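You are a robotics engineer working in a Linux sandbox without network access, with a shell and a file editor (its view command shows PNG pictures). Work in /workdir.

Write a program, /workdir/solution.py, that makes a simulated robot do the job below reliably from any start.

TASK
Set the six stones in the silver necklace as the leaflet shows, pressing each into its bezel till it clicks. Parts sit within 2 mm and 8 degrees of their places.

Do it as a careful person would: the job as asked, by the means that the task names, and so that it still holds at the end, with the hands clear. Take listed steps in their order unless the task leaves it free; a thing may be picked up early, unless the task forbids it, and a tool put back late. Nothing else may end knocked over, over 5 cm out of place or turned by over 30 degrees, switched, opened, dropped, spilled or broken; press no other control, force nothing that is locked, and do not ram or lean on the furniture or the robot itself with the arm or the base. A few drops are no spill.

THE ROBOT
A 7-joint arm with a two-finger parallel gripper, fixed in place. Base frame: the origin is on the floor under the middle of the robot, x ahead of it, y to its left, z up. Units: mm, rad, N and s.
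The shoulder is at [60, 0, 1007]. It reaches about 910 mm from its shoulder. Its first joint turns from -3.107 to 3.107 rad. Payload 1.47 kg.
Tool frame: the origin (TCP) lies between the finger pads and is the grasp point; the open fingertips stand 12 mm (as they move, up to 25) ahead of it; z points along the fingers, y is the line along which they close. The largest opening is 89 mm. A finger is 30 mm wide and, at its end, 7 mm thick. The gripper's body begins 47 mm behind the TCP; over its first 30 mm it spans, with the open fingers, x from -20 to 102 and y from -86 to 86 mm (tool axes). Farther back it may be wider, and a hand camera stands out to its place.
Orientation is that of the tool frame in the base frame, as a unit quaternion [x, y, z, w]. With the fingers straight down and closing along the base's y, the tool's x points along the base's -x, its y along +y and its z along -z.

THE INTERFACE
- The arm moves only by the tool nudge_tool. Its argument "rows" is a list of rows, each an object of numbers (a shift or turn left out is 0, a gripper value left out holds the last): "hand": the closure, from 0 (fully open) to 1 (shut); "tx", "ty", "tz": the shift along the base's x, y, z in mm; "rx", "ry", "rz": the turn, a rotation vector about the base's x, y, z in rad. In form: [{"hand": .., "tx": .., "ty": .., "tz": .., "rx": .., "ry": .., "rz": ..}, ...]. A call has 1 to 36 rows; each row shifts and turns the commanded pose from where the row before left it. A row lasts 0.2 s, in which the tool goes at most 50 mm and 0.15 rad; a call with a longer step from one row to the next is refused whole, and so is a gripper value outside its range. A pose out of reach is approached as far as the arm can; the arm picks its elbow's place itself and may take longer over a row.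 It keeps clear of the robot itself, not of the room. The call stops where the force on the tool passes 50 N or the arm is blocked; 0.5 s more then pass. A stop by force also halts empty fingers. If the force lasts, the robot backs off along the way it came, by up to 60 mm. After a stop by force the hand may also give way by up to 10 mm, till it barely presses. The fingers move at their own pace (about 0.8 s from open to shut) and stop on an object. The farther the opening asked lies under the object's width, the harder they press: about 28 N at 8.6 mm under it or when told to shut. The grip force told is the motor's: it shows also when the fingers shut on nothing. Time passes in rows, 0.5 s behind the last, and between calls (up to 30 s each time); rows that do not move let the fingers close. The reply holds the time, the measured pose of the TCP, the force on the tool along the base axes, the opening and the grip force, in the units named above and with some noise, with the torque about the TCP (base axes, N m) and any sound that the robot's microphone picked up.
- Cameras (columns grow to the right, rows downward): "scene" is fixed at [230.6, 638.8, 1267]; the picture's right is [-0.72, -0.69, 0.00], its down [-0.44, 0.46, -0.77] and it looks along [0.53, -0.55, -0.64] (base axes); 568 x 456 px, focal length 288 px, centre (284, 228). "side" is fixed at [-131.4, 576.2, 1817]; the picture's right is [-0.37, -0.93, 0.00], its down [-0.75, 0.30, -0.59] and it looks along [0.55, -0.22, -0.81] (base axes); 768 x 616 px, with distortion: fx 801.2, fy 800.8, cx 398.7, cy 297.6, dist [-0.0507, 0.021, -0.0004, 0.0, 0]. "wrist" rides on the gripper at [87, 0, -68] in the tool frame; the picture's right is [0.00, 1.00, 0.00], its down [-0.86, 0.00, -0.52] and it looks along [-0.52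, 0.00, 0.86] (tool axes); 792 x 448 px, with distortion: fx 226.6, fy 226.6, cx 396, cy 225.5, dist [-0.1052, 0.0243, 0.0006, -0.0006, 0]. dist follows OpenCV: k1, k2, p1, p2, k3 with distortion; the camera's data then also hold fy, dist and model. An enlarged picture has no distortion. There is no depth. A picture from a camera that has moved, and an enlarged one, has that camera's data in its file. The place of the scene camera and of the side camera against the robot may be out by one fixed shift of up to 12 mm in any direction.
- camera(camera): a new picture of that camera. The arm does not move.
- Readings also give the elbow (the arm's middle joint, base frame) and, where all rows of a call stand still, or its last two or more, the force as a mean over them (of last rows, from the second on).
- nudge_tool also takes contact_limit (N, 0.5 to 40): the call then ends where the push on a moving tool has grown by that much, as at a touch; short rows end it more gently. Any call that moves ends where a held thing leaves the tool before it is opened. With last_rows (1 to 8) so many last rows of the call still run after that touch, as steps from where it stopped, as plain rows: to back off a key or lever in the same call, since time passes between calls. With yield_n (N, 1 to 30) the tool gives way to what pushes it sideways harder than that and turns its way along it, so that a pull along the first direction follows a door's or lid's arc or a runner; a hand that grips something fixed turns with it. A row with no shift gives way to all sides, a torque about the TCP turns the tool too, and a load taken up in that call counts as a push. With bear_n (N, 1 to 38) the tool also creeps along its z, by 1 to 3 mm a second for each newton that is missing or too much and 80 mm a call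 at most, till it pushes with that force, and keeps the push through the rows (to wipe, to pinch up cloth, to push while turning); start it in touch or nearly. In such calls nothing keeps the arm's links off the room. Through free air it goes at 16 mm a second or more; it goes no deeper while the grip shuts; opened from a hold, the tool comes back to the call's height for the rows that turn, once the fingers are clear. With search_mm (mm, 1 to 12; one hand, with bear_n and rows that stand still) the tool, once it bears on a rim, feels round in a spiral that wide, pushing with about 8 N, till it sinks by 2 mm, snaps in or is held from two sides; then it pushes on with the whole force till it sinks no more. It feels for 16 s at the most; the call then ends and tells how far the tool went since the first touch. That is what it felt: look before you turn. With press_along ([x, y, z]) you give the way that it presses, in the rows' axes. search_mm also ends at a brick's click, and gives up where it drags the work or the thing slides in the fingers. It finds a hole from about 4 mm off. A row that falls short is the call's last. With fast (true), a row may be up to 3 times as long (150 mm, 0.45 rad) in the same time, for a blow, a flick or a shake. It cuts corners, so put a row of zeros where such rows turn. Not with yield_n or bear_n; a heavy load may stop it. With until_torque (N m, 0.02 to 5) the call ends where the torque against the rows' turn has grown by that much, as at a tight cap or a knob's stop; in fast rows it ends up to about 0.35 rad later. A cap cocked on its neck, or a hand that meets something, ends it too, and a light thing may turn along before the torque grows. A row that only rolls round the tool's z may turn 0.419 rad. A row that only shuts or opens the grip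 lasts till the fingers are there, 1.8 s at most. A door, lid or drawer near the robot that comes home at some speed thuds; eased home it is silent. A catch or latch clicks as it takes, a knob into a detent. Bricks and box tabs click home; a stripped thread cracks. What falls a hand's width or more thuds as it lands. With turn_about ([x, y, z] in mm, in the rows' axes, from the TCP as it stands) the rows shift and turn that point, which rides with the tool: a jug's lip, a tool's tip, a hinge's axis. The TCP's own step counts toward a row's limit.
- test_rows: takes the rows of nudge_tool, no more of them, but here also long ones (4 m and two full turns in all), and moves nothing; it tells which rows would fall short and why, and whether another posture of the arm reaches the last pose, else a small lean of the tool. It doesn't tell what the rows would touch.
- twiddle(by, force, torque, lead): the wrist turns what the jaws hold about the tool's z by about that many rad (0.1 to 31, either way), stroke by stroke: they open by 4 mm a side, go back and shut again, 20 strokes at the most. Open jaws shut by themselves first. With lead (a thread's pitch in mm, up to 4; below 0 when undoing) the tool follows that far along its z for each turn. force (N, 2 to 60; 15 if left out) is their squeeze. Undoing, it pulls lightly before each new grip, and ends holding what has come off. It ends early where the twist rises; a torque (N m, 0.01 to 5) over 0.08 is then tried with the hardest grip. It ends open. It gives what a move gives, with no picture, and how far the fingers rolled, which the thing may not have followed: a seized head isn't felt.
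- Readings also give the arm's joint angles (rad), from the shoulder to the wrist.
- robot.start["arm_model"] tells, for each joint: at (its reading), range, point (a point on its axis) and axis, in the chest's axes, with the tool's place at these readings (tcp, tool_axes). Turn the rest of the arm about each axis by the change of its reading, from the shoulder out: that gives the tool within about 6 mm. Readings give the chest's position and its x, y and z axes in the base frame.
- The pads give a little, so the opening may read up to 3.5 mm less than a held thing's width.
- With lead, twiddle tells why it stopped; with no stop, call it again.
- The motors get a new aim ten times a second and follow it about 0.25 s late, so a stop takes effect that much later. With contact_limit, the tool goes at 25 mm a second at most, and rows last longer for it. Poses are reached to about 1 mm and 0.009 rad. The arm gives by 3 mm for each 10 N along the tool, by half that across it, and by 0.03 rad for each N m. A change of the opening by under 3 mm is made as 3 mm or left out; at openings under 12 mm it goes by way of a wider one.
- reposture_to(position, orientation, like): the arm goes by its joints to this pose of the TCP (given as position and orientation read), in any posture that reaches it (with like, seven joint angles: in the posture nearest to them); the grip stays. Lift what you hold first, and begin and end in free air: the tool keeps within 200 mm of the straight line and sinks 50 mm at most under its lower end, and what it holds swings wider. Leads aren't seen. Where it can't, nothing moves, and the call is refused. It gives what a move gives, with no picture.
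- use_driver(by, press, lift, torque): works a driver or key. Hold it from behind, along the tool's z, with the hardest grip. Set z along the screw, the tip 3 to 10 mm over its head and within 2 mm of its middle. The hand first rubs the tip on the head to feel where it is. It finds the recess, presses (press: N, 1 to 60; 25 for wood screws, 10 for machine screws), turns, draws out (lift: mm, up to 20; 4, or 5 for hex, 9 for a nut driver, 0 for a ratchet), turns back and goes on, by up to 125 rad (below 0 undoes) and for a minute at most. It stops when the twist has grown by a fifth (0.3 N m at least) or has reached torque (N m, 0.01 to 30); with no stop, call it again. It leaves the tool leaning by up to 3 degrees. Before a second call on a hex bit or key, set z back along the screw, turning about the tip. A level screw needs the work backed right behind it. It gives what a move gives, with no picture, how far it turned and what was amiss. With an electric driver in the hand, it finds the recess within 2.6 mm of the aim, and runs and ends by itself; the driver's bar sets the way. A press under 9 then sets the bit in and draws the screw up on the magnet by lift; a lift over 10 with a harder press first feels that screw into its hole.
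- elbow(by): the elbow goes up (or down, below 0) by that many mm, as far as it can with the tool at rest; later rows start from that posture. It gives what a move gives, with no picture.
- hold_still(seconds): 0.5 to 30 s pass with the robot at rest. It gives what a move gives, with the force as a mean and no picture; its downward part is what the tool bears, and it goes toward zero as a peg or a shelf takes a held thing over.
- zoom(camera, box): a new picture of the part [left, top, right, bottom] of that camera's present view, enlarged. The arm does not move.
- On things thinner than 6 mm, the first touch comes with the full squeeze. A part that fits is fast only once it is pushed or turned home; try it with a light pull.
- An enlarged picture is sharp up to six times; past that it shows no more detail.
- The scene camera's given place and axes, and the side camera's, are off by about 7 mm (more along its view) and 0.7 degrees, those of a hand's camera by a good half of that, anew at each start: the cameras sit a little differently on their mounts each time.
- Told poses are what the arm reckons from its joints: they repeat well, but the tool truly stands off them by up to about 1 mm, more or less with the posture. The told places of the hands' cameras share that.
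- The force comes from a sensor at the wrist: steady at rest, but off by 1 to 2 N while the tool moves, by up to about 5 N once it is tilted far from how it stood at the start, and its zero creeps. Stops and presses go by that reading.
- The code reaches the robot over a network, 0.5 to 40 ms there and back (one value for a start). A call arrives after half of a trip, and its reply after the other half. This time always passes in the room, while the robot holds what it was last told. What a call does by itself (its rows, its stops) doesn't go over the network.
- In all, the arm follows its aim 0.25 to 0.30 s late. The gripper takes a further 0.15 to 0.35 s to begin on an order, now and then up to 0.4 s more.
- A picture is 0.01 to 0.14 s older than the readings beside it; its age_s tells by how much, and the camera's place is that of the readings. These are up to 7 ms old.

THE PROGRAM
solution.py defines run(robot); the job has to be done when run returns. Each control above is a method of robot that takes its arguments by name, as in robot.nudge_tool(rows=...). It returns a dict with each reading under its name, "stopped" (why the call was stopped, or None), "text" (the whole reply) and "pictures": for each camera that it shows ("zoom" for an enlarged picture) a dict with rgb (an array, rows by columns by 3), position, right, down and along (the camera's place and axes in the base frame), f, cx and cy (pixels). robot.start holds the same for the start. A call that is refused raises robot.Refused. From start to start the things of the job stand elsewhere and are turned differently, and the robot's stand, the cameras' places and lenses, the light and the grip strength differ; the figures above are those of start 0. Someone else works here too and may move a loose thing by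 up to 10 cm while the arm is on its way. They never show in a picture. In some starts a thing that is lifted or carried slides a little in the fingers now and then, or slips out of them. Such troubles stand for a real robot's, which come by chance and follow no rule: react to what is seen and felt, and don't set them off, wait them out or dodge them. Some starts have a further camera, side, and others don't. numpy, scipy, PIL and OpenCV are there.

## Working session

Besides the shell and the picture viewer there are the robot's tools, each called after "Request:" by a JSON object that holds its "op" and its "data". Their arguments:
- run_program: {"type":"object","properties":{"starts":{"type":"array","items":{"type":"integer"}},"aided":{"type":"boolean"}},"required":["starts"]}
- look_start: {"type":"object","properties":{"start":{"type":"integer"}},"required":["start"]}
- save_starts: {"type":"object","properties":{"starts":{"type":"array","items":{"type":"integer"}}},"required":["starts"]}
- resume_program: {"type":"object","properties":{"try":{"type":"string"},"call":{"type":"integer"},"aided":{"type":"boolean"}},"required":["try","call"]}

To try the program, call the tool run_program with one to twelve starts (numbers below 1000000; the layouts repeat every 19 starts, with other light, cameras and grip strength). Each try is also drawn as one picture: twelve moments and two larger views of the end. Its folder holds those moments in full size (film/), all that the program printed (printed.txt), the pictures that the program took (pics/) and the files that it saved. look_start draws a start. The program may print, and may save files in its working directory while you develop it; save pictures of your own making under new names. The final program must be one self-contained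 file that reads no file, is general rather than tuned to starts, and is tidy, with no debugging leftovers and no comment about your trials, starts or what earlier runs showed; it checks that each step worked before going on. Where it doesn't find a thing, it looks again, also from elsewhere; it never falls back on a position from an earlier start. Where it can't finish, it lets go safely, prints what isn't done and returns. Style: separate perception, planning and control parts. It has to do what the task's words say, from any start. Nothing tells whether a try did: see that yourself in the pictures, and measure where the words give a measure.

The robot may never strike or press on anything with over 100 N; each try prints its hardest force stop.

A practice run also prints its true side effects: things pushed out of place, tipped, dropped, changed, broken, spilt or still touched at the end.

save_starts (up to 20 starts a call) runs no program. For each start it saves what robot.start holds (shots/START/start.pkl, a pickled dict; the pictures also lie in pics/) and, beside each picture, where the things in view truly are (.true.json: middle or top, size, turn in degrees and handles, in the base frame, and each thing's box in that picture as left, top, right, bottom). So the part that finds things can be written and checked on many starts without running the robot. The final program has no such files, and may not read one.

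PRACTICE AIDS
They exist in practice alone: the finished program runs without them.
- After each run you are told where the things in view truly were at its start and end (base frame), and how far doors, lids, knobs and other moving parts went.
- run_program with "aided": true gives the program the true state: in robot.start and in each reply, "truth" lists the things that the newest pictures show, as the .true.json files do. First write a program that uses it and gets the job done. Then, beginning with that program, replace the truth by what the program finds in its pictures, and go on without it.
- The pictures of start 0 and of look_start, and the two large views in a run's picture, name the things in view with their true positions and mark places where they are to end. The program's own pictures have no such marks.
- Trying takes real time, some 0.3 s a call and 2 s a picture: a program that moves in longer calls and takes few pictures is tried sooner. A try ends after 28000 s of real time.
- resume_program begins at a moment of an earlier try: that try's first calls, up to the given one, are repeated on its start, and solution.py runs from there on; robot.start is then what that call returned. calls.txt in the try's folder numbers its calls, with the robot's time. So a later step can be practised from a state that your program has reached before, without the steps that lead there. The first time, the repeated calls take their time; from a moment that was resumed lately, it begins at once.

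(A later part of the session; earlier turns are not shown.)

Request:
{"op": "run_program", "data": {"starts": [0,1,2,3,6,7,8,10,11,12,17,18], "aided": true}}

```text
start 0: the program ran to its end; ended at 278 s after 203 calls; force stops 0; side effects: none; picture: runs/015_start0/film.png
truly, at the start (base frame, mm): setting block middle [507.0, 462.0, 744.0], turned 68.0 degrees; blue oval stone middle [761.0, 320.0, 736.0], turned 120.0 degrees; red teardrop stone middle [656.0, 217.0, 746.0], turned 137.0 degrees; green square stone middle [668.0, 353.0, 746.0], turned -93.0 degrees; yellow round stone middle [532.0, 217.0, 738.0], turned -49.0 degrees; green square stone middle [618.0, 192.0, 746.0], turned -157.0 degrees; yellow round stone middle [598.0, 231.0, 746.0], turned 100.0 degrees; polish bottle middle [680.0, 127.0, 769.0], turned -45.0 degrees; rouge stick middle [729.0, 176.0, 762.0], turned -45.0 degrees; stone pad middle [653.0, 268.0, 735.0], turned -47.0 degrees
truly, at the end (base frame, mm): setting block middle [507.0, 462.0, 744.0], turned 68.0 degrees; blue oval stone middle [435.0, 316.0, 736.0], turned 38.0 degrees; red teardrop stone middle [656.0, 217.0, 746.0], turned 137.0 degrees; green square stone middle [668.0, 353.0, 746.0], turned -93.0 degrees; yellow round stone middle [532.0, 217.0, 738.0], turned -49.0 degrees; green square stone middle [618.0, 192.0, 746.0], turned -157.0 degrees; yellow round stone middle [598.0, 231.0, 746.0], turned 100.0 degrees; polish bottle middle [680.0, 127.0, 769.0], turned -45.0 degrees; stone pad middle [653.0, 268.0, 735.0], turned -47.0 degrees; rouge stick middle [729.0, 176.0, 762.0], turned -45.0 degrees; dusting brush middle [779.0, 226.0, 773.0], turned -45.0 degrees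; care kit tray middle [825.0, 78.0, 744.0], turned -45.0 degrees

start 1: the program ran to its end; ended at 459 s after 329 calls; force stops 0; side effects: none; picture: runs/015_start1/film.png
truly, at the start (base frame, mm): setting block middle [505.0, 352.0, 744.0], turned -44.0 degrees; blue oval stone middle [745.0, 196.0, 743.0], turned 95.0 degrees; red teardrop stone middle [751.0, 282.0, 736.0], turned -146.0 degrees; green square stone middle [661.0, 318.0, 736.0], turned 137.0 degrees; yellow round stone middle [620.0, 276.0, 736.0], turned 73.0 degrees; green square stone middle [566.0, 159.0, 736.0], turned 1.0 degrees; yellow round stone middle [681.0, 124.0, 736.0], turned -39.0 degrees; yellow duster middle [253.0, 411.0, 742.0], its own corners [[292.0, 515.0, 739.0], [320.0, 448.0, 737.0], [243.0, 303.0, 731.0], [136.0, 390.0, 731.0]], 40% lying open
truly, at the end (base frame, mm): setting block middle [505.0, 352.0, 744.0], turned -44.0 degrees; blue oval stone middle [599.0, 18.0, 736.0], turned 104.0 degrees; red teardrop stone middle [581.0, 100.0, 736.0], turned -88.0 degrees; green square stone middle [661.0, 318.0, 736.0], turned 137.0 degrees; yellow round stone middle [620.0, 276.0, 736.0], turned 73.0 degrees; green square stone middle [566.0, 159.0, 736.0], turned 1.0 degrees; yellow round stone middle [652.0, 201.0, 746.0], turned -79.0 degrees; polish bottle middle [680.0, 56.0, 769.0], turned -45.0 degrees; rouge stick middle [729.0, 105.0, 762.0], turned -45.0 degrees; stone pad middle [669.0, 213.0, 735.0], turned -49.0 degrees; care kit tray middle [825.0, 8.0, 744.0], turned -45.0 degrees; dusting brush middle [779.0, 155.0, 773.0], turned -45.0 degrees

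start 2: the program ran to its end; ended at 414 s after 295 calls; force stops 0; side effects: none; picture: runs/015_start2/film.png
truly, at the start (base frame, mm): setting block middle [386.0, 402.0, 744.0], turned -159.0 degrees; blue oval stone middle [649.0, 275.0, 741.0], turned 73.0 degrees; red teardrop stone middle [567.0, 181.0, 740.0], turned 170.0 degrees; green square stone middle [524.0, 356.0, 736.0], turned -74.0 degrees; yellow round stone middle [535.0, 270.0, 746.0], turned -71.0 degrees; green square stone middle [447.0, 296.0, 739.0], turned -149.0 degrees; yellow round stone middle [548.0, 145.0, 736.0], turned -52.0 degrees; yellow duster middle [147.0, 447.0, 742.0], its own corners [[186.0, 551.0, 739.0], [214.0, 484.0, 737.0], [137.0, 338.0, 731.0], [30.0, 425.0, 731.0]], 40% lying open; pink flannel middle [305.0, 626.0, 749.0], its own corners [[314.0, 608.0, 731.0], [391.0, 585.0, 731.0], [378.0, 632.0, 749.0], [208.0, 614.0, 731.0]], 23% lying open
truly, at the end (base frame, mm): setting block middle [386.0, 402.0, 744.0], turned -159.0 degrees; blue oval stone middle [649.0, 275.0, 741.0], turned 74.0 degrees; red teardrop stone middle [460.0, 130.0, 736.0], turned 133.0 degrees; green square stone middle [551.0, 409.0, 736.0], turned 90.0 degrees; yellow round stone middle [535.0, 270.0, 746.0], turned -71.0 degrees; green square stone middle [391.0, 259.0, 736.0], turned 166.0 degrees; yellow round stone middle [548.0, 145.0, 736.0], turned -52.0 degrees; polish bottle middle [573.0, 91.0, 769.0], turned -45.0 degrees; stone pad middle [544.0, 255.0, 735.0], turned -42.0 degrees; rouge stick middle [623.0, 141.0, 762.0], turned -45.0 degrees; dusting brush middle [672.0, 190.0, 773.0], turned -45.0 degrees; care kit tray middle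 [719.0, 43.0, 744.0], turned -45.0 degrees; necklace leaflet middle [673.0, 527.0, 863.0], turned -42.0 degrees; yellow duster middle [147.0, 447.0, 742.0], its own corners [[186.0, 551.0, 739.0], [214.0, 484.0, 737.0], [137.0, 338.0, 731.0], [30.0, 425.0, 731.0]], 40% lying open

start 3: the program ran to its end; ended at 564 s after 394 calls; force stops 0; side effects: none; picture: runs/015_start3/film.png
truly, at the start (base frame, mm): setting block middle [43.0, 514.0, 744.0], turned -82.0 degrees; blue oval stone middle [197.0, 626.0, 736.0], turned -168.0 degrees; red teardrop stone middle [187.0, 487.0, 746.0], turned 150.0 degrees; green square stone middle [281.0, 405.0, 736.0], turned -41.0 degrees; yellow round stone middle [196.0, 549.0, 746.0], turned -63.0 degrees; green square stone middle [257.0, 399.0, 736.0], turned -21.0 degrees; yellow round stone middle [271.0, 480.0, 746.0], turned 5.0 degrees; polish bottle middle [341.0, 420.0, 769.0], turned 0.0 degrees; rouge stick middle [341.0, 490.0, 762.0], turned 0.0 degrees; dusting brush middle [341.0, 560.0, 773.0], turned 0.0 degrees; stone pad middle [234.0, 513.0, 735.0], turned 1.0 degrees; care kit tray middle [478.0, 489.0, 744.0], turned 0.0 degrees
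truly, at the end (base frame, mm): setting block middle [43.0, 514.0, 744.0], turned -82.0 degrees; blue oval stone middle [-188.0, 497.0, 736.0], turned -99.0 degrees; red teardrop stone middle [187.0, 487.0, 746.0], turned 150.0 degrees; green square stone middle [299.0, 344.0, 736.0], turned 15.0 degrees; yellow round stone middle [196.0, 549.0, 746.0], turned -63.0 degrees; green square stone middle [231.0, 371.0, 736.0], turned 119.0 degrees; yellow round stone middle [271.0, 480.0, 746.0], turned 5.0 degrees; polish bottle middle [341.0, 420.0, 769.0], turned 0.0 degrees; stone pad middle [234.0, 513.0, 735.0], turned 1.0 degrees; rouge stick middle [341.0, 490.0, 762.0], turned 0.0 degrees; dusting brush middle [341.0, 560.0, 773.0], turned 0.0 degrees; care kit tray middle [478.0, 489.0, 744.0], turned 0.0 degrees; yellow duster middle [-212.0, 370.0, 742.0], its own corners [[-258.0, 471.0, 739.0], [-190.0, 443.0, 737.0], [-142.0, 286.0, 731.0], [-279.0, 272.0, 731.0]], 40% lying open

start 6: the program ran to its end; ended at 185 s after 131 calls; force stops 0; side effects: none; picture: runs/015_start6/film.png
truly, at the start (base frame, mm): setting block middle [554.0, 47.0, 744.0], turned 25.0 degrees; blue oval stone middle [603.0, -235.0, 736.0], turned 175.0 degrees; red teardrop stone middle [608.0, -120.0, 736.0], turned 12.0 degrees; green square stone middle [596.0, -172.0, 736.0], turned 52.0 degrees; yellow round stone middle [475.0, -174.0, 746.0], turned -24.0 degrees; green square stone middle [435.0, -270.0, 739.0], turned 165.0 degrees; yellow round stone middle [473.0, -98.0, 736.0], turned -153.0 degrees; polish bottle middle [420.0, -291.0, 769.0], turned -90.0 degrees; rouge stick middle [490.0, -291.0, 762.0], turned -90.0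 degrees; stone pad middle [482.0, -171.0, 735.0], turned -89.0 degrees; dusting brush middle [560.0, -291.0, 773.0], turned -90.0 degrees; care kit tray middle [489.0, -428.0, 744.0], turned -90.0 degrees
truly, at the end (base frame, mm): setting block middle [554.0, 47.0, 744.0], turned 25.0 degrees; blue oval stone middle [603.0, -235.0, 736.0], turned 175.0 degrees; red teardrop stone middle [608.0, -120.0, 736.0], turned 12.0 degrees; green square stone middle [673.0, -24.0, 736.0], turned -75.0 degrees; yellow round stone middle [475.0, -175.0, 746.0], turned -24.0 degrees; green square stone middle [657.0, -181.0, 736.0], turned 124.0 degrees; yellow round stone middle [473.0, -98.0, 736.0], turned -153.0 degrees; dusting brush middle [560.0, -291.0, 773.0], turned -90.0 degrees; stone pad middle [482.0, -171.0, 735.0], turned -89.0 degrees; necklace leaflet middle [815.0, -73.0, 863.0], turned -89.0 degrees; rouge stick middle [490.0, -291.0, 762.0], turned -90.0 degrees; polish bottle middle [421.0, -293.0, 769.0], turned -92.0 degrees; care kit tray middle [489.0, -428.0, 744.0], turned -90.0 degrees

start 7: the program ran to its end; ended at 345 s after 247 calls; force stops 0; side effects: none; picture: runs/015_start7/film.png
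truly, at the start (base frame, mm): setting block middle [489.0, 105.0, 744.0], turned -100.0 degrees; blue oval stone middle [505.0, -75.0, 746.0], turned 3.0 degrees; red teardrop stone middle [437.0, -54.0, 741.0], turned -122.0 degrees; green square stone middle [575.0, -138.0, 746.0], turned -136.0 degrees; yellow round stone middle [447.0, -212.0, 738.0], turned 111.0 degrees; green square stone middle [499.0, -206.0, 736.0], turned -61.0 degrees; yellow round stone middle [595.0, -181.0, 736.0], turned 26.0 degrees; stone pad middle [503.0, -125.0, 735.0], turned -94.0 degrees; polish bottle middle [420.0, -241.0, 769.0], turned -90.0 degrees; rouge stick middle [490.0, -241.0, 762.0], turned -90.0 degrees; dusting brush middle [560.0, -241.0, 773.0], turned -90.0 degrees; necklace leaflet middle [792.0, 52.0, 863.0], turned -86.0 degrees
truly, at the end (base frame, mm): setting block middle [489.0, 105.0, 744.0], turned -100.0 degrees; blue oval stone middle [505.0, -75.0, 746.0], turned 3.0 degrees; red teardrop stone middle [467.0, -130.0, 746.0], turned -131.0 degrees; green square stone middle [575.0, -138.0, 746.0], turned -136.0 degrees; yellow round stone middle [642.0, -221.0, 736.0], turned 130.0 degrees; green square stone middle [655.0, -88.0, 736.0], turned -60.0 degrees; yellow round stone middle [595.0, -181.0, 736.0], turned 26.0 degrees; stone pad middle [504.0, -125.0, 735.0], turned -94.0 degrees; rouge stick middle [490.0, -241.0, 762.0], turned -90.0 degrees; polish bottle middle [420.0, -241.0, 769.0], turned -90.0 degrees; dusting brush middle [560.0, -241.0, 773.0], turned -90.0 degrees; care kit tray middle [489.0, -378.0, 744.0], turned -90.0 degrees; necklace leaflet middle [792.0, 52.0, 863.0], turned -86.0 degrees

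start 8: the program ran to its end; ended at 31 s after 22 calls; force stops 0; side effects: none; picture: runs/015_start8/film.png
truly, at the start (base frame, mm): setting block middle [388.0, -108.0, 744.0], turned -78.0 degrees; blue oval stone middle [547.0, -358.0, 742.0], turned 119.0 degrees; red teardrop stone middle [418.0, -301.0, 746.0], turned 165.0 degrees; green square stone middle [433.0, -384.0, 740.0], turned 45.0 degrees; yellow round stone middle [456.0, -345.0, 746.0], turned -86.0 degrees; green square stone middle [395.0, -404.0, 736.0], turned 62.0 degrees; yellow round stone middle [496.0, -360.0, 746.0], turned 7.0 degrees; stone pad middle [453.0, -317.0, 735.0], turned -86.0 degrees; polish bottle middle [370.0, -441.0, 769.0], turned -90.0 degrees; rouge stick middle [440.0, -441.0, 762.0], turned -90.0 degrees; dusting brush middle [510.0, -441.0, 773.0], turned -90.0 degrees
truly, at the end (base frame, mm): setting block middle [388.0, -108.0, 744.0], turned -78.0 degrees; blue oval stone middle [547.0, -358.0, 742.0], turned 119.0 degrees; red teardrop stone middle [418.0, -301.0, 746.0], turned 165.0 degrees; green square stone middle [433.0, -384.0, 740.0], turned 45.0 degrees; yellow round stone middle [456.0, -345.0, 746.0], turned -86.0 degrees; green square stone middle [395.0, -404.0, 736.0], turned 62.0 degrees; yellow round stone middle [496.0, -360.0, 746.0], turned 7.0 degrees; stone pad middle [453.0, -317.0, 735.0], turned -86.0 degrees; polish bottle middle [370.0, -441.0, 769.0], turned -90.0 degrees; yellow duster middle [320.0, 112.0, 742.0], its own corners [[421.0, 158.0, 739.0], [393.0, 91.0, 737.0], [236.0, 43.0, 731.0], [222.0, 179.0, 731.0]], 40% lying open; rouge stick middle [440.0, -441.0, 762.0], turned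 -90.0 degrees; dusting brush middle [510.0, -441.0, 773.0], turned -90.0 degrees; pink flannel middle [559.0, 127.0, 749.0], its own corners [[552.0, 108.0, 731.0], [590.0, 38.0, 731.0], [614.0, 80.0, 749.0], [482.0, 188.0, 731.0]], 23% lying open; necklace leaflet middle [761.0, -161.0, 863.0], turned -90.0 degrees; care kit tray middle [439.0, -578.0, 744.0], turned -90.0 degrees

start 10: the program ran to its end; ended at 174 s after 128 calls; force stops 0; side effects: none; picture: runs/015_start10/film.png
truly, at the start (base frame, mm): setting block middle [442.0, 422.0, 744.0], turned -138.0 degrees; blue oval stone middle [634.0, 222.0, 746.0], turned 6.0 degrees; red teardrop stone middle [526.0, 253.0, 736.0], turned -43.0 degrees; green square stone middle [540.0, 189.0, 746.0], turned -42.0 degrees; yellow round stone middle [661.0, 340.0, 738.0], turned 31.0 degrees; green square stone middle [599.0, 105.0, 736.0], turned 132.0 degrees; yellow round stone middle [622.0, 176.0, 746.0], turned 23.0 degrees; polish bottle middle [644.0, 91.0, 769.0], turned -45.0 degrees; stone pad middle [610.0, 231.0, 735.0], turned -39.0 degrees; rouge stick middle [694.0, 141.0, 762.0], turned -45.0 degrees; dusting brush middle [743.0, 190.0, 773.0], turned -45.0 degrees
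truly, at the end (base frame, mm): setting block middle [442.0, 422.0, 744.0], turned -138.0 degrees; blue oval stone middle [634.0, 222.0, 746.0], turned 6.0 degrees; red teardrop stone middle [526.0, 253.0, 736.0], turned -43.0 degrees; green square stone middle [540.0, 189.0, 746.0], turned -42.0 degrees; yellow round stone middle [476.0, 150.0, 736.0], turned -66.0 degrees; green square stone middle [599.0, 105.0, 736.0], turned 132.0 degrees; yellow round stone middle [622.0, 176.0, 746.0], turned 23.0 degrees; stone pad middle [610.0, 231.0, 735.0], turned -39.0 degrees; polish bottle middle [644.0, 91.0, 769.0], turned -45.0 degrees; rouge stick middle [694.0, 141.0, 762.0], turned -45.0 degrees; yellow duster middle [218.0, 447.0, 742.0], its own corners [[257.0, 551.0, 739.0], [285.0, 484.0, 737.0], [208.0, 338.0, 731.0], [101.0, 425.0, 731.0]], 40% lying open; dusting brush middle [743.0, 190.0, 773.0], turned -45.0 degrees; necklace leaflet middle [698.0, 481.0, 863.0], turned -48.0 degrees; care kit tray middle [790.0, 43.0, 744.0], turned -45.0 degrees

start 11: the program ran to its end; ended at 226 s after 151 calls; force stops 0; side effects: none; picture: runs/015_start11/film.png
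truly, at the start (base frame, mm): setting block middle [492.0, 87.0, 744.0], turned 33.0 degrees; blue oval stone middle [569.0, -159.0, 746.0], turned 106.0 degrees; red teardrop stone middle [420.0, -98.0, 742.0], turned -103.0 degrees; green square stone middle [471.0, -179.0, 740.0], turned 119.0 degrees; yellow round stone middle [513.0, -201.0, 738.0], turned 176.0 degrees; green square stone middle [476.0, -122.0, 746.0], turned -157.0 degrees; yellow round stone middle [421.0, -185.0, 736.0], turned 1.0 degrees; yellow duster middle [370.0, 312.0, 742.0], its own corners [[471.0, 358.0, 739.0], [443.0, 291.0, 737.0], [286.0, 243.0, 731.0], [272.0, 379.0, 731.0]], 40% lying open; pink flannel middle [608.0, 327.0, 749.0], its own corners [[602.0, 308.0, 731.0], [640.0, 238.0, 731.0], [664.0, 280.0, 749.0], [531.0, 388.0, 731.0]], 23% lying open
truly, at the end (base frame, mm): setting block middle [492.0, 87.0, 744.0], turned 33.0 degrees; blue oval stone middle [569.0, -159.0, 746.0], turned 106.0 degrees; red teardrop stone middle [537.0, -109.0, 746.0], turned -19.0 degrees; green square stone middle [634.0, 0.0, 736.0], turned 131.0 degrees; yellow round stone middle [638.0, -212.0, 736.0], turned 24.0 degrees; green square stone middle [476.0, -122.0, 746.0], turned -157.0 degrees; yellow round stone middle [421.0, -185.0, 736.0], turned 1.0 degrees; stone pad middle [510.0, -113.0, 735.0], turned -90.0 degrees; dusting brush middle [560.0, -241.0, 773.0], turned -90.0 degrees; rouge stick middle [490.0, -241.0, 762.0], turned -90.0 degrees; polish bottle middle [420.0, -241.0, 769.0], turned -90.0 degrees; necklace leaflet middle [797.0, -33.0, 863.0], turned -90.0 degrees; care kit tray middle [489.0, -378.0, 744.0], turned -90.0 degrees; pink flannel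 middle [608.0, 327.0, 749.0], its own corners [[602.0, 308.0, 731.0], [640.0, 238.0, 731.0], [664.0, 280.0, 749.0], [531.0, 388.0, 731.0]], 23% lying open

start 12: the program ran to its end; ended at 552 s after 394 calls; force stops 0; side effects: none; picture: runs/015_start12/film.png
truly, at the start (base frame, mm): setting block middle [359.0, 457.0, 744.0], turned -63.0 degrees; blue oval stone middle [574.0, 280.0, 742.0], turned -124.0 degrees; red teardrop stone middle [444.0, 351.0, 736.0], turned 148.0 degrees; green square stone middle [551.0, 414.0, 736.0], turned 6.0 degrees; yellow round stone middle [409.0, 246.0, 736.0], turned -2.0 degrees; green square stone middle [441.0, 293.0, 746.0], turned -17.0 degrees; yellow round stone middle [501.0, 338.0, 746.0], turned -99.0 degrees; yellow duster middle [111.0, 482.0, 742.0], its own corners [[151.0, 586.0, 739.0], [179.0, 519.0, 737.0], [101.0, 374.0, 731.0], [-5.0, 461.0, 731.0]], 40% lying open; stone pad middle [508.0, 299.0, 735.0], turned -42.0 degrees; pink flannel middle [270.0, 662.0, 749.0], its own corners [[279.0, 644.0, 731.0], [355.0, 620.0, 731.0], [342.0, 668.0, 749.0], [173.0, 650.0, 731.0]], 23% lying open; necklace leaflet middle [651.0, 574.0, 863.0], turned -43.0 degrees
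truly, at the end (base frame, mm): setting block middle [359.0, 457.0, 744.0], turned -63.0 degrees; blue oval stone middle [505.0, 281.0, 746.0], turned -134.0 degrees; red teardrop stone middle [454.0, 140.0, 736.0], turned -59.0 degrees; green square stone middle [512.0, 462.0, 736.0], turned 91.0 degrees; yellow round stone middle [409.0, 246.0, 736.0], turned -2.0 degrees; green square stone middle [441.0, 293.0, 746.0], turned -17.0 degrees; yellow round stone middle [502.0, 339.0, 746.0], turned -99.0 degrees; stone pad middle [508.0, 299.0, 735.0], turned -42.0 degrees; rouge stick middle [588.0, 176.0, 762.0], turned -45.0 degrees; dusting brush middle [637.0, 226.0, 773.0], turned -45.0 degrees; polish bottle middle [538.0, 127.0, 769.0], turned -45.0 degrees; care kit tray middle [684.0, 78.0, 744.0], turned -45.0 degrees; necklace leaflet middle [651.0, 574.0, 863.0], turned -43.0 degrees; yellow duster middle [111.0, 482.0, 742.0], its own corners [[151.0, 586.0, 739.0], [179.0, 519.0, 737.0], [101.0, 374.0, 731.0], [-5.0, 461.0, 731.0]], 40% lying open; pink flannel middle [270.0, 662.0, 749.0], its own corners [[279.0, 644.0, 731.0], [355.0, 620.0, 731.0], [342.0, 668.0, 749.0], [173.0, 650.0, 731.0]], 23% lying open

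start 17: the program ran to its end; ended at 304 s after 222 calls; force stops 0; side effects: none; picture: runs/015_start17/film.png
truly, at the start (base frame, mm): setting block middle [357.0, 376.0, 744.0], turned -27.0 degrees; blue oval stone middle [578.0, 179.0, 742.0], turned -56.0 degrees; red teardrop stone middle [455.0, 242.0, 742.0], turned -124.0 degrees; green square stone middle [562.0, 303.0, 746.0], turned -76.0 degrees; yellow round stone middle [531.0, 159.0, 746.0], turned 76.0 degrees; green square stone middle [520.0, 256.0, 746.0], turned -73.0 degrees; yellow round stone middle [631.0, 205.0, 737.0], turned -129.0 degrees; yellow duster middle [147.0, 447.0, 742.0], its own corners [[186.0, 551.0, 739.0], [214.0, 484.0, 737.0], [137.0, 338.0, 731.0], [30.0, 425.0, 731.0]], 40% lying open; pink flannel middle [305.0, 626.0, 749.0], its own corners [[314.0, 608.0, 731.0], [391.0, 585.0, 731.0], [378.0, 632.0, 749.0], [208.0, 614.0, 731.0]], 23% lying open; stone pad middle [543.0, 232.0, 735.0], turned -50.0 degrees
truly, at the end (base frame, mm): setting block middle [357.0, 376.0, 744.0], turned -27.0 degrees; blue oval stone middle [503.0, 48.0, 736.0], turned -105.0 degrees; red teardrop stone middle [461.0, 107.0, 736.0], turned -149.0 degrees; green square stone middle [562.0, 303.0, 746.0], turned -76.0 degrees; yellow round stone middle [531.0, 159.0, 746.0], turned 76.0 degrees; green square stone middle [520.0, 256.0, 746.0], turned -73.0 degrees; yellow round stone middle [541.0, 383.0, 736.0], turned 176.0 degrees; polish bottle middle [573.0, 91.0, 769.0], turned -45.0 degrees; rouge stick middle [623.0, 141.0, 762.0], turned -45.0 degrees; stone pad middle [543.0, 232.0, 735.0], turned -50.0 degrees; care kit tray middle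 [719.0, 43.0, 744.0], turned -45.0 degrees; dusting brush middle [672.0, 190.0, 773.0], turned -45.0 degrees

start 18: the program ran to its end; ended at 250 s after 180 calls; force stops 0; side effects: none; picture: runs/015_start18/film.png
truly, at the start (base frame, mm): setting block middle [380.0, 539.0, 744.0], turned 26.0 degrees; blue oval stone middle [400.0, 341.0, 746.0], turned -7.0 degrees; red teardrop stone middle [482.0, 250.0, 736.0], turned 145.0 degrees; green square stone middle [568.0, 345.0, 736.0], turned 57.0 degrees; yellow round stone middle [431.0, 308.0, 746.0], turned -167.0 degrees; green square stone middle [534.0, 294.0, 736.0], turned -6.0 degrees; yellow round stone middle [433.0, 369.0, 746.0], turned -132.0 degrees; yellow duster middle [111.0, 553.0, 742.0], its own corners [[151.0, 657.0, 739.0], [179.0, 590.0, 737.0], [101.0, 444.0, 731.0], [-5.0, 531.0, 731.0]], 40% lying open; stone pad middle [469.0, 362.0, 735.0], turned -46.0 degrees; pink flannel middle [270.0, 732.0, 749.0], its own corners [[279.0, 714.0, 731.0], [355.0, 691.0, 731.0], [342.0, 738.0, 749.0], [173.0, 720.0, 731.0]], 23% lying open
truly, at the end (base frame, mm): setting block middle [380.0, 539.0, 744.0], turned 26.0 degrees; blue oval stone middle [400.0, 341.0, 746.0], turned -7.0 degrees; red teardrop stone middle [433.0, 192.0, 736.0], turned 136.0 degrees; green square stone middle [487.0, 337.0, 749.0], turned -9.0 degrees; yellow round stone middle [431.0, 308.0, 746.0], turned -167.0 degrees; green square stone middle [534.0, 294.0, 736.0], turned -6.0 degrees; yellow round stone middle [433.0, 369.0, 746.0], turned -132.0 degrees; polish bottle middle [538.0, 197.0, 769.0], turned -45.0 degrees; rouge stick middle [588.0, 247.0, 762.0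], turned -45.0 degrees; dusting brush middle [637.0, 296.0, 773.0], turned -45.0 degrees; stone pad middle [469.0, 362.0, 735.0], turned -46.0 degrees; care kit tray middle [684.0, 149.0, 744.0], turned -45.0 degrees; necklace leaflet middle [674.0, 614.0, 863.0], turned -48.0 degrees
```

```bash
cd /workdir && ls && ls runs | tail -15 && wc -l src/*.py dev.py exp1.py && cat lg.sh && cat exp1.py
```

```text
col.py
dev.py
e1.py
e2.py
e3.py
e4.py
e5.py
e6.py
e7.py
e8.py
e9.py
ed.py
exp1.py
fitmat.py
fitneck.py
fitplate.py
fits.pkl
geo.py
gv.py
lg.sh
mk.sh
mont.py
off.py
p15.npy
pics
runs
shots
solution.py
src
start0
t1.py
t2.py
t_b.py
t_cal.py
t_map.py
t_mask.py
t_shape.py
t_stone.py
tab.py
v
xbase.py
013_start7
014_start13
014_start15
015_start0
015_start1
015_start10
015_start11
015_start12
015_start17
015_start18
015_start2
015_start3
015_start6
015_start7
015_start8
  302 src/a_models.py
  230 src/b_percept.py
  131 src/c_stones.py
   90 src/d_survey.py
   57 src/e_bench.py
  430 src/f_plan.py
  100 src/g_control.py
  361 src/h_job.py
   69 dev.py
   47 exp1.py
 1817 total
#!/bin/bash
grep -v '^ *$' /workdir/runs/$1/printed.txt | grep -v 'changed by as much' | cut -c1-${2:-170}


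def peek(job, cut, p, tag):
    job.arm.picture()
    c = [t for t in DEV['truth'] if t['name'].startswith(cut.name)]
    if not c: say('   peek', tag, 'unseen'); return
    t = min(c, key=lambda t: np.linalg.norm(np.array(t['centre']) - p))
    say('   peek', tag, 'in tool', job.arm.pose.local(np.array(t['centre'])).round(0), 'at', t['centre'], 'tilt', t['tilt'], 'yaw', t['yaw'], 'w', job.arm.opening)
def lay_down(self, grip, release):
    P = lambda tag: peek(self, grip.stone.cut, self.arm.pose.apply(grip.held.pose.p), tag)
    self.travel(raised(release, 7.0), grip.held)
    self.check_hold(grip)
    up = tool_axes(release)[2]; say('   fall', round((grip.held.points @ up).min() + fingers_below(release[4], grip.width), 1))
    P('above')
    self.arm.lower(release, 3.0, 1.0)
    P('down')
    p = self.arm.pose.apply(grip.held.pose.p)
    self.arm.open_to(grip.width + 7); self.arm.nudge([{}] * 3)
    P('open')
    self.bench.sightings.append(Sighting(grip.stone.cut, p, 1.0))
    self.arm.rise(24.0); peek(self, grip.stone.cut, p, 'risen')
    self.replan(); self.last = p
Job.lay_down = lay_down
def job_run(self):
    self.get_bearings()
    self.survey(at_height((self.bench.pad or self.bench.block).p, self.bench.table_z))
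    T = {}
    for tr in DEV['truths']:
        for t in tr:
            if t['name'].endswith('stone') and t['tilt'] > 5: T[tuple(t['centre'])] = t
    for t in sorted(T.values(), key=lambda t: -t['tilt'])[:3]:
        cut = [c for c in CUTS if t['name'].startswith(c.name)][0]; self.last = np.array(t['centre']); say('#### ', t['name'], t['tilt'])
        for attempt in range(5 if t['tilt'] > 60 else 2):
            try:
                stone = self.inspect(Sighting(cut, self.last, 1), attempt * 10 * DEG)
                if stone is None: continue
                self.last = stone.pose.p
                if stone.tilt < 6 * DEG: break
                self.replan(stone)
                move = self.choose(self.planner.turning_moves(stone, self.arm.stance, self.failed_grips))
                if move is None: break
                self.lay_down(self.take(move.grip), move.release)
                if angle_between(tool_axes(move.release) @ move.grip.held.pose.R[:, 2], UP) < 45 * DEG and [x for x in DEV['truth'] if x['name'] == t['name'] and x['tilt'] == 0 and np.linalg.norm(x['centre'] - self.last) < 20]: break
            except Setback as e:
                say('SETBACK', e); self.recover(); self.replan()
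    return []
Job.run = job_run
```

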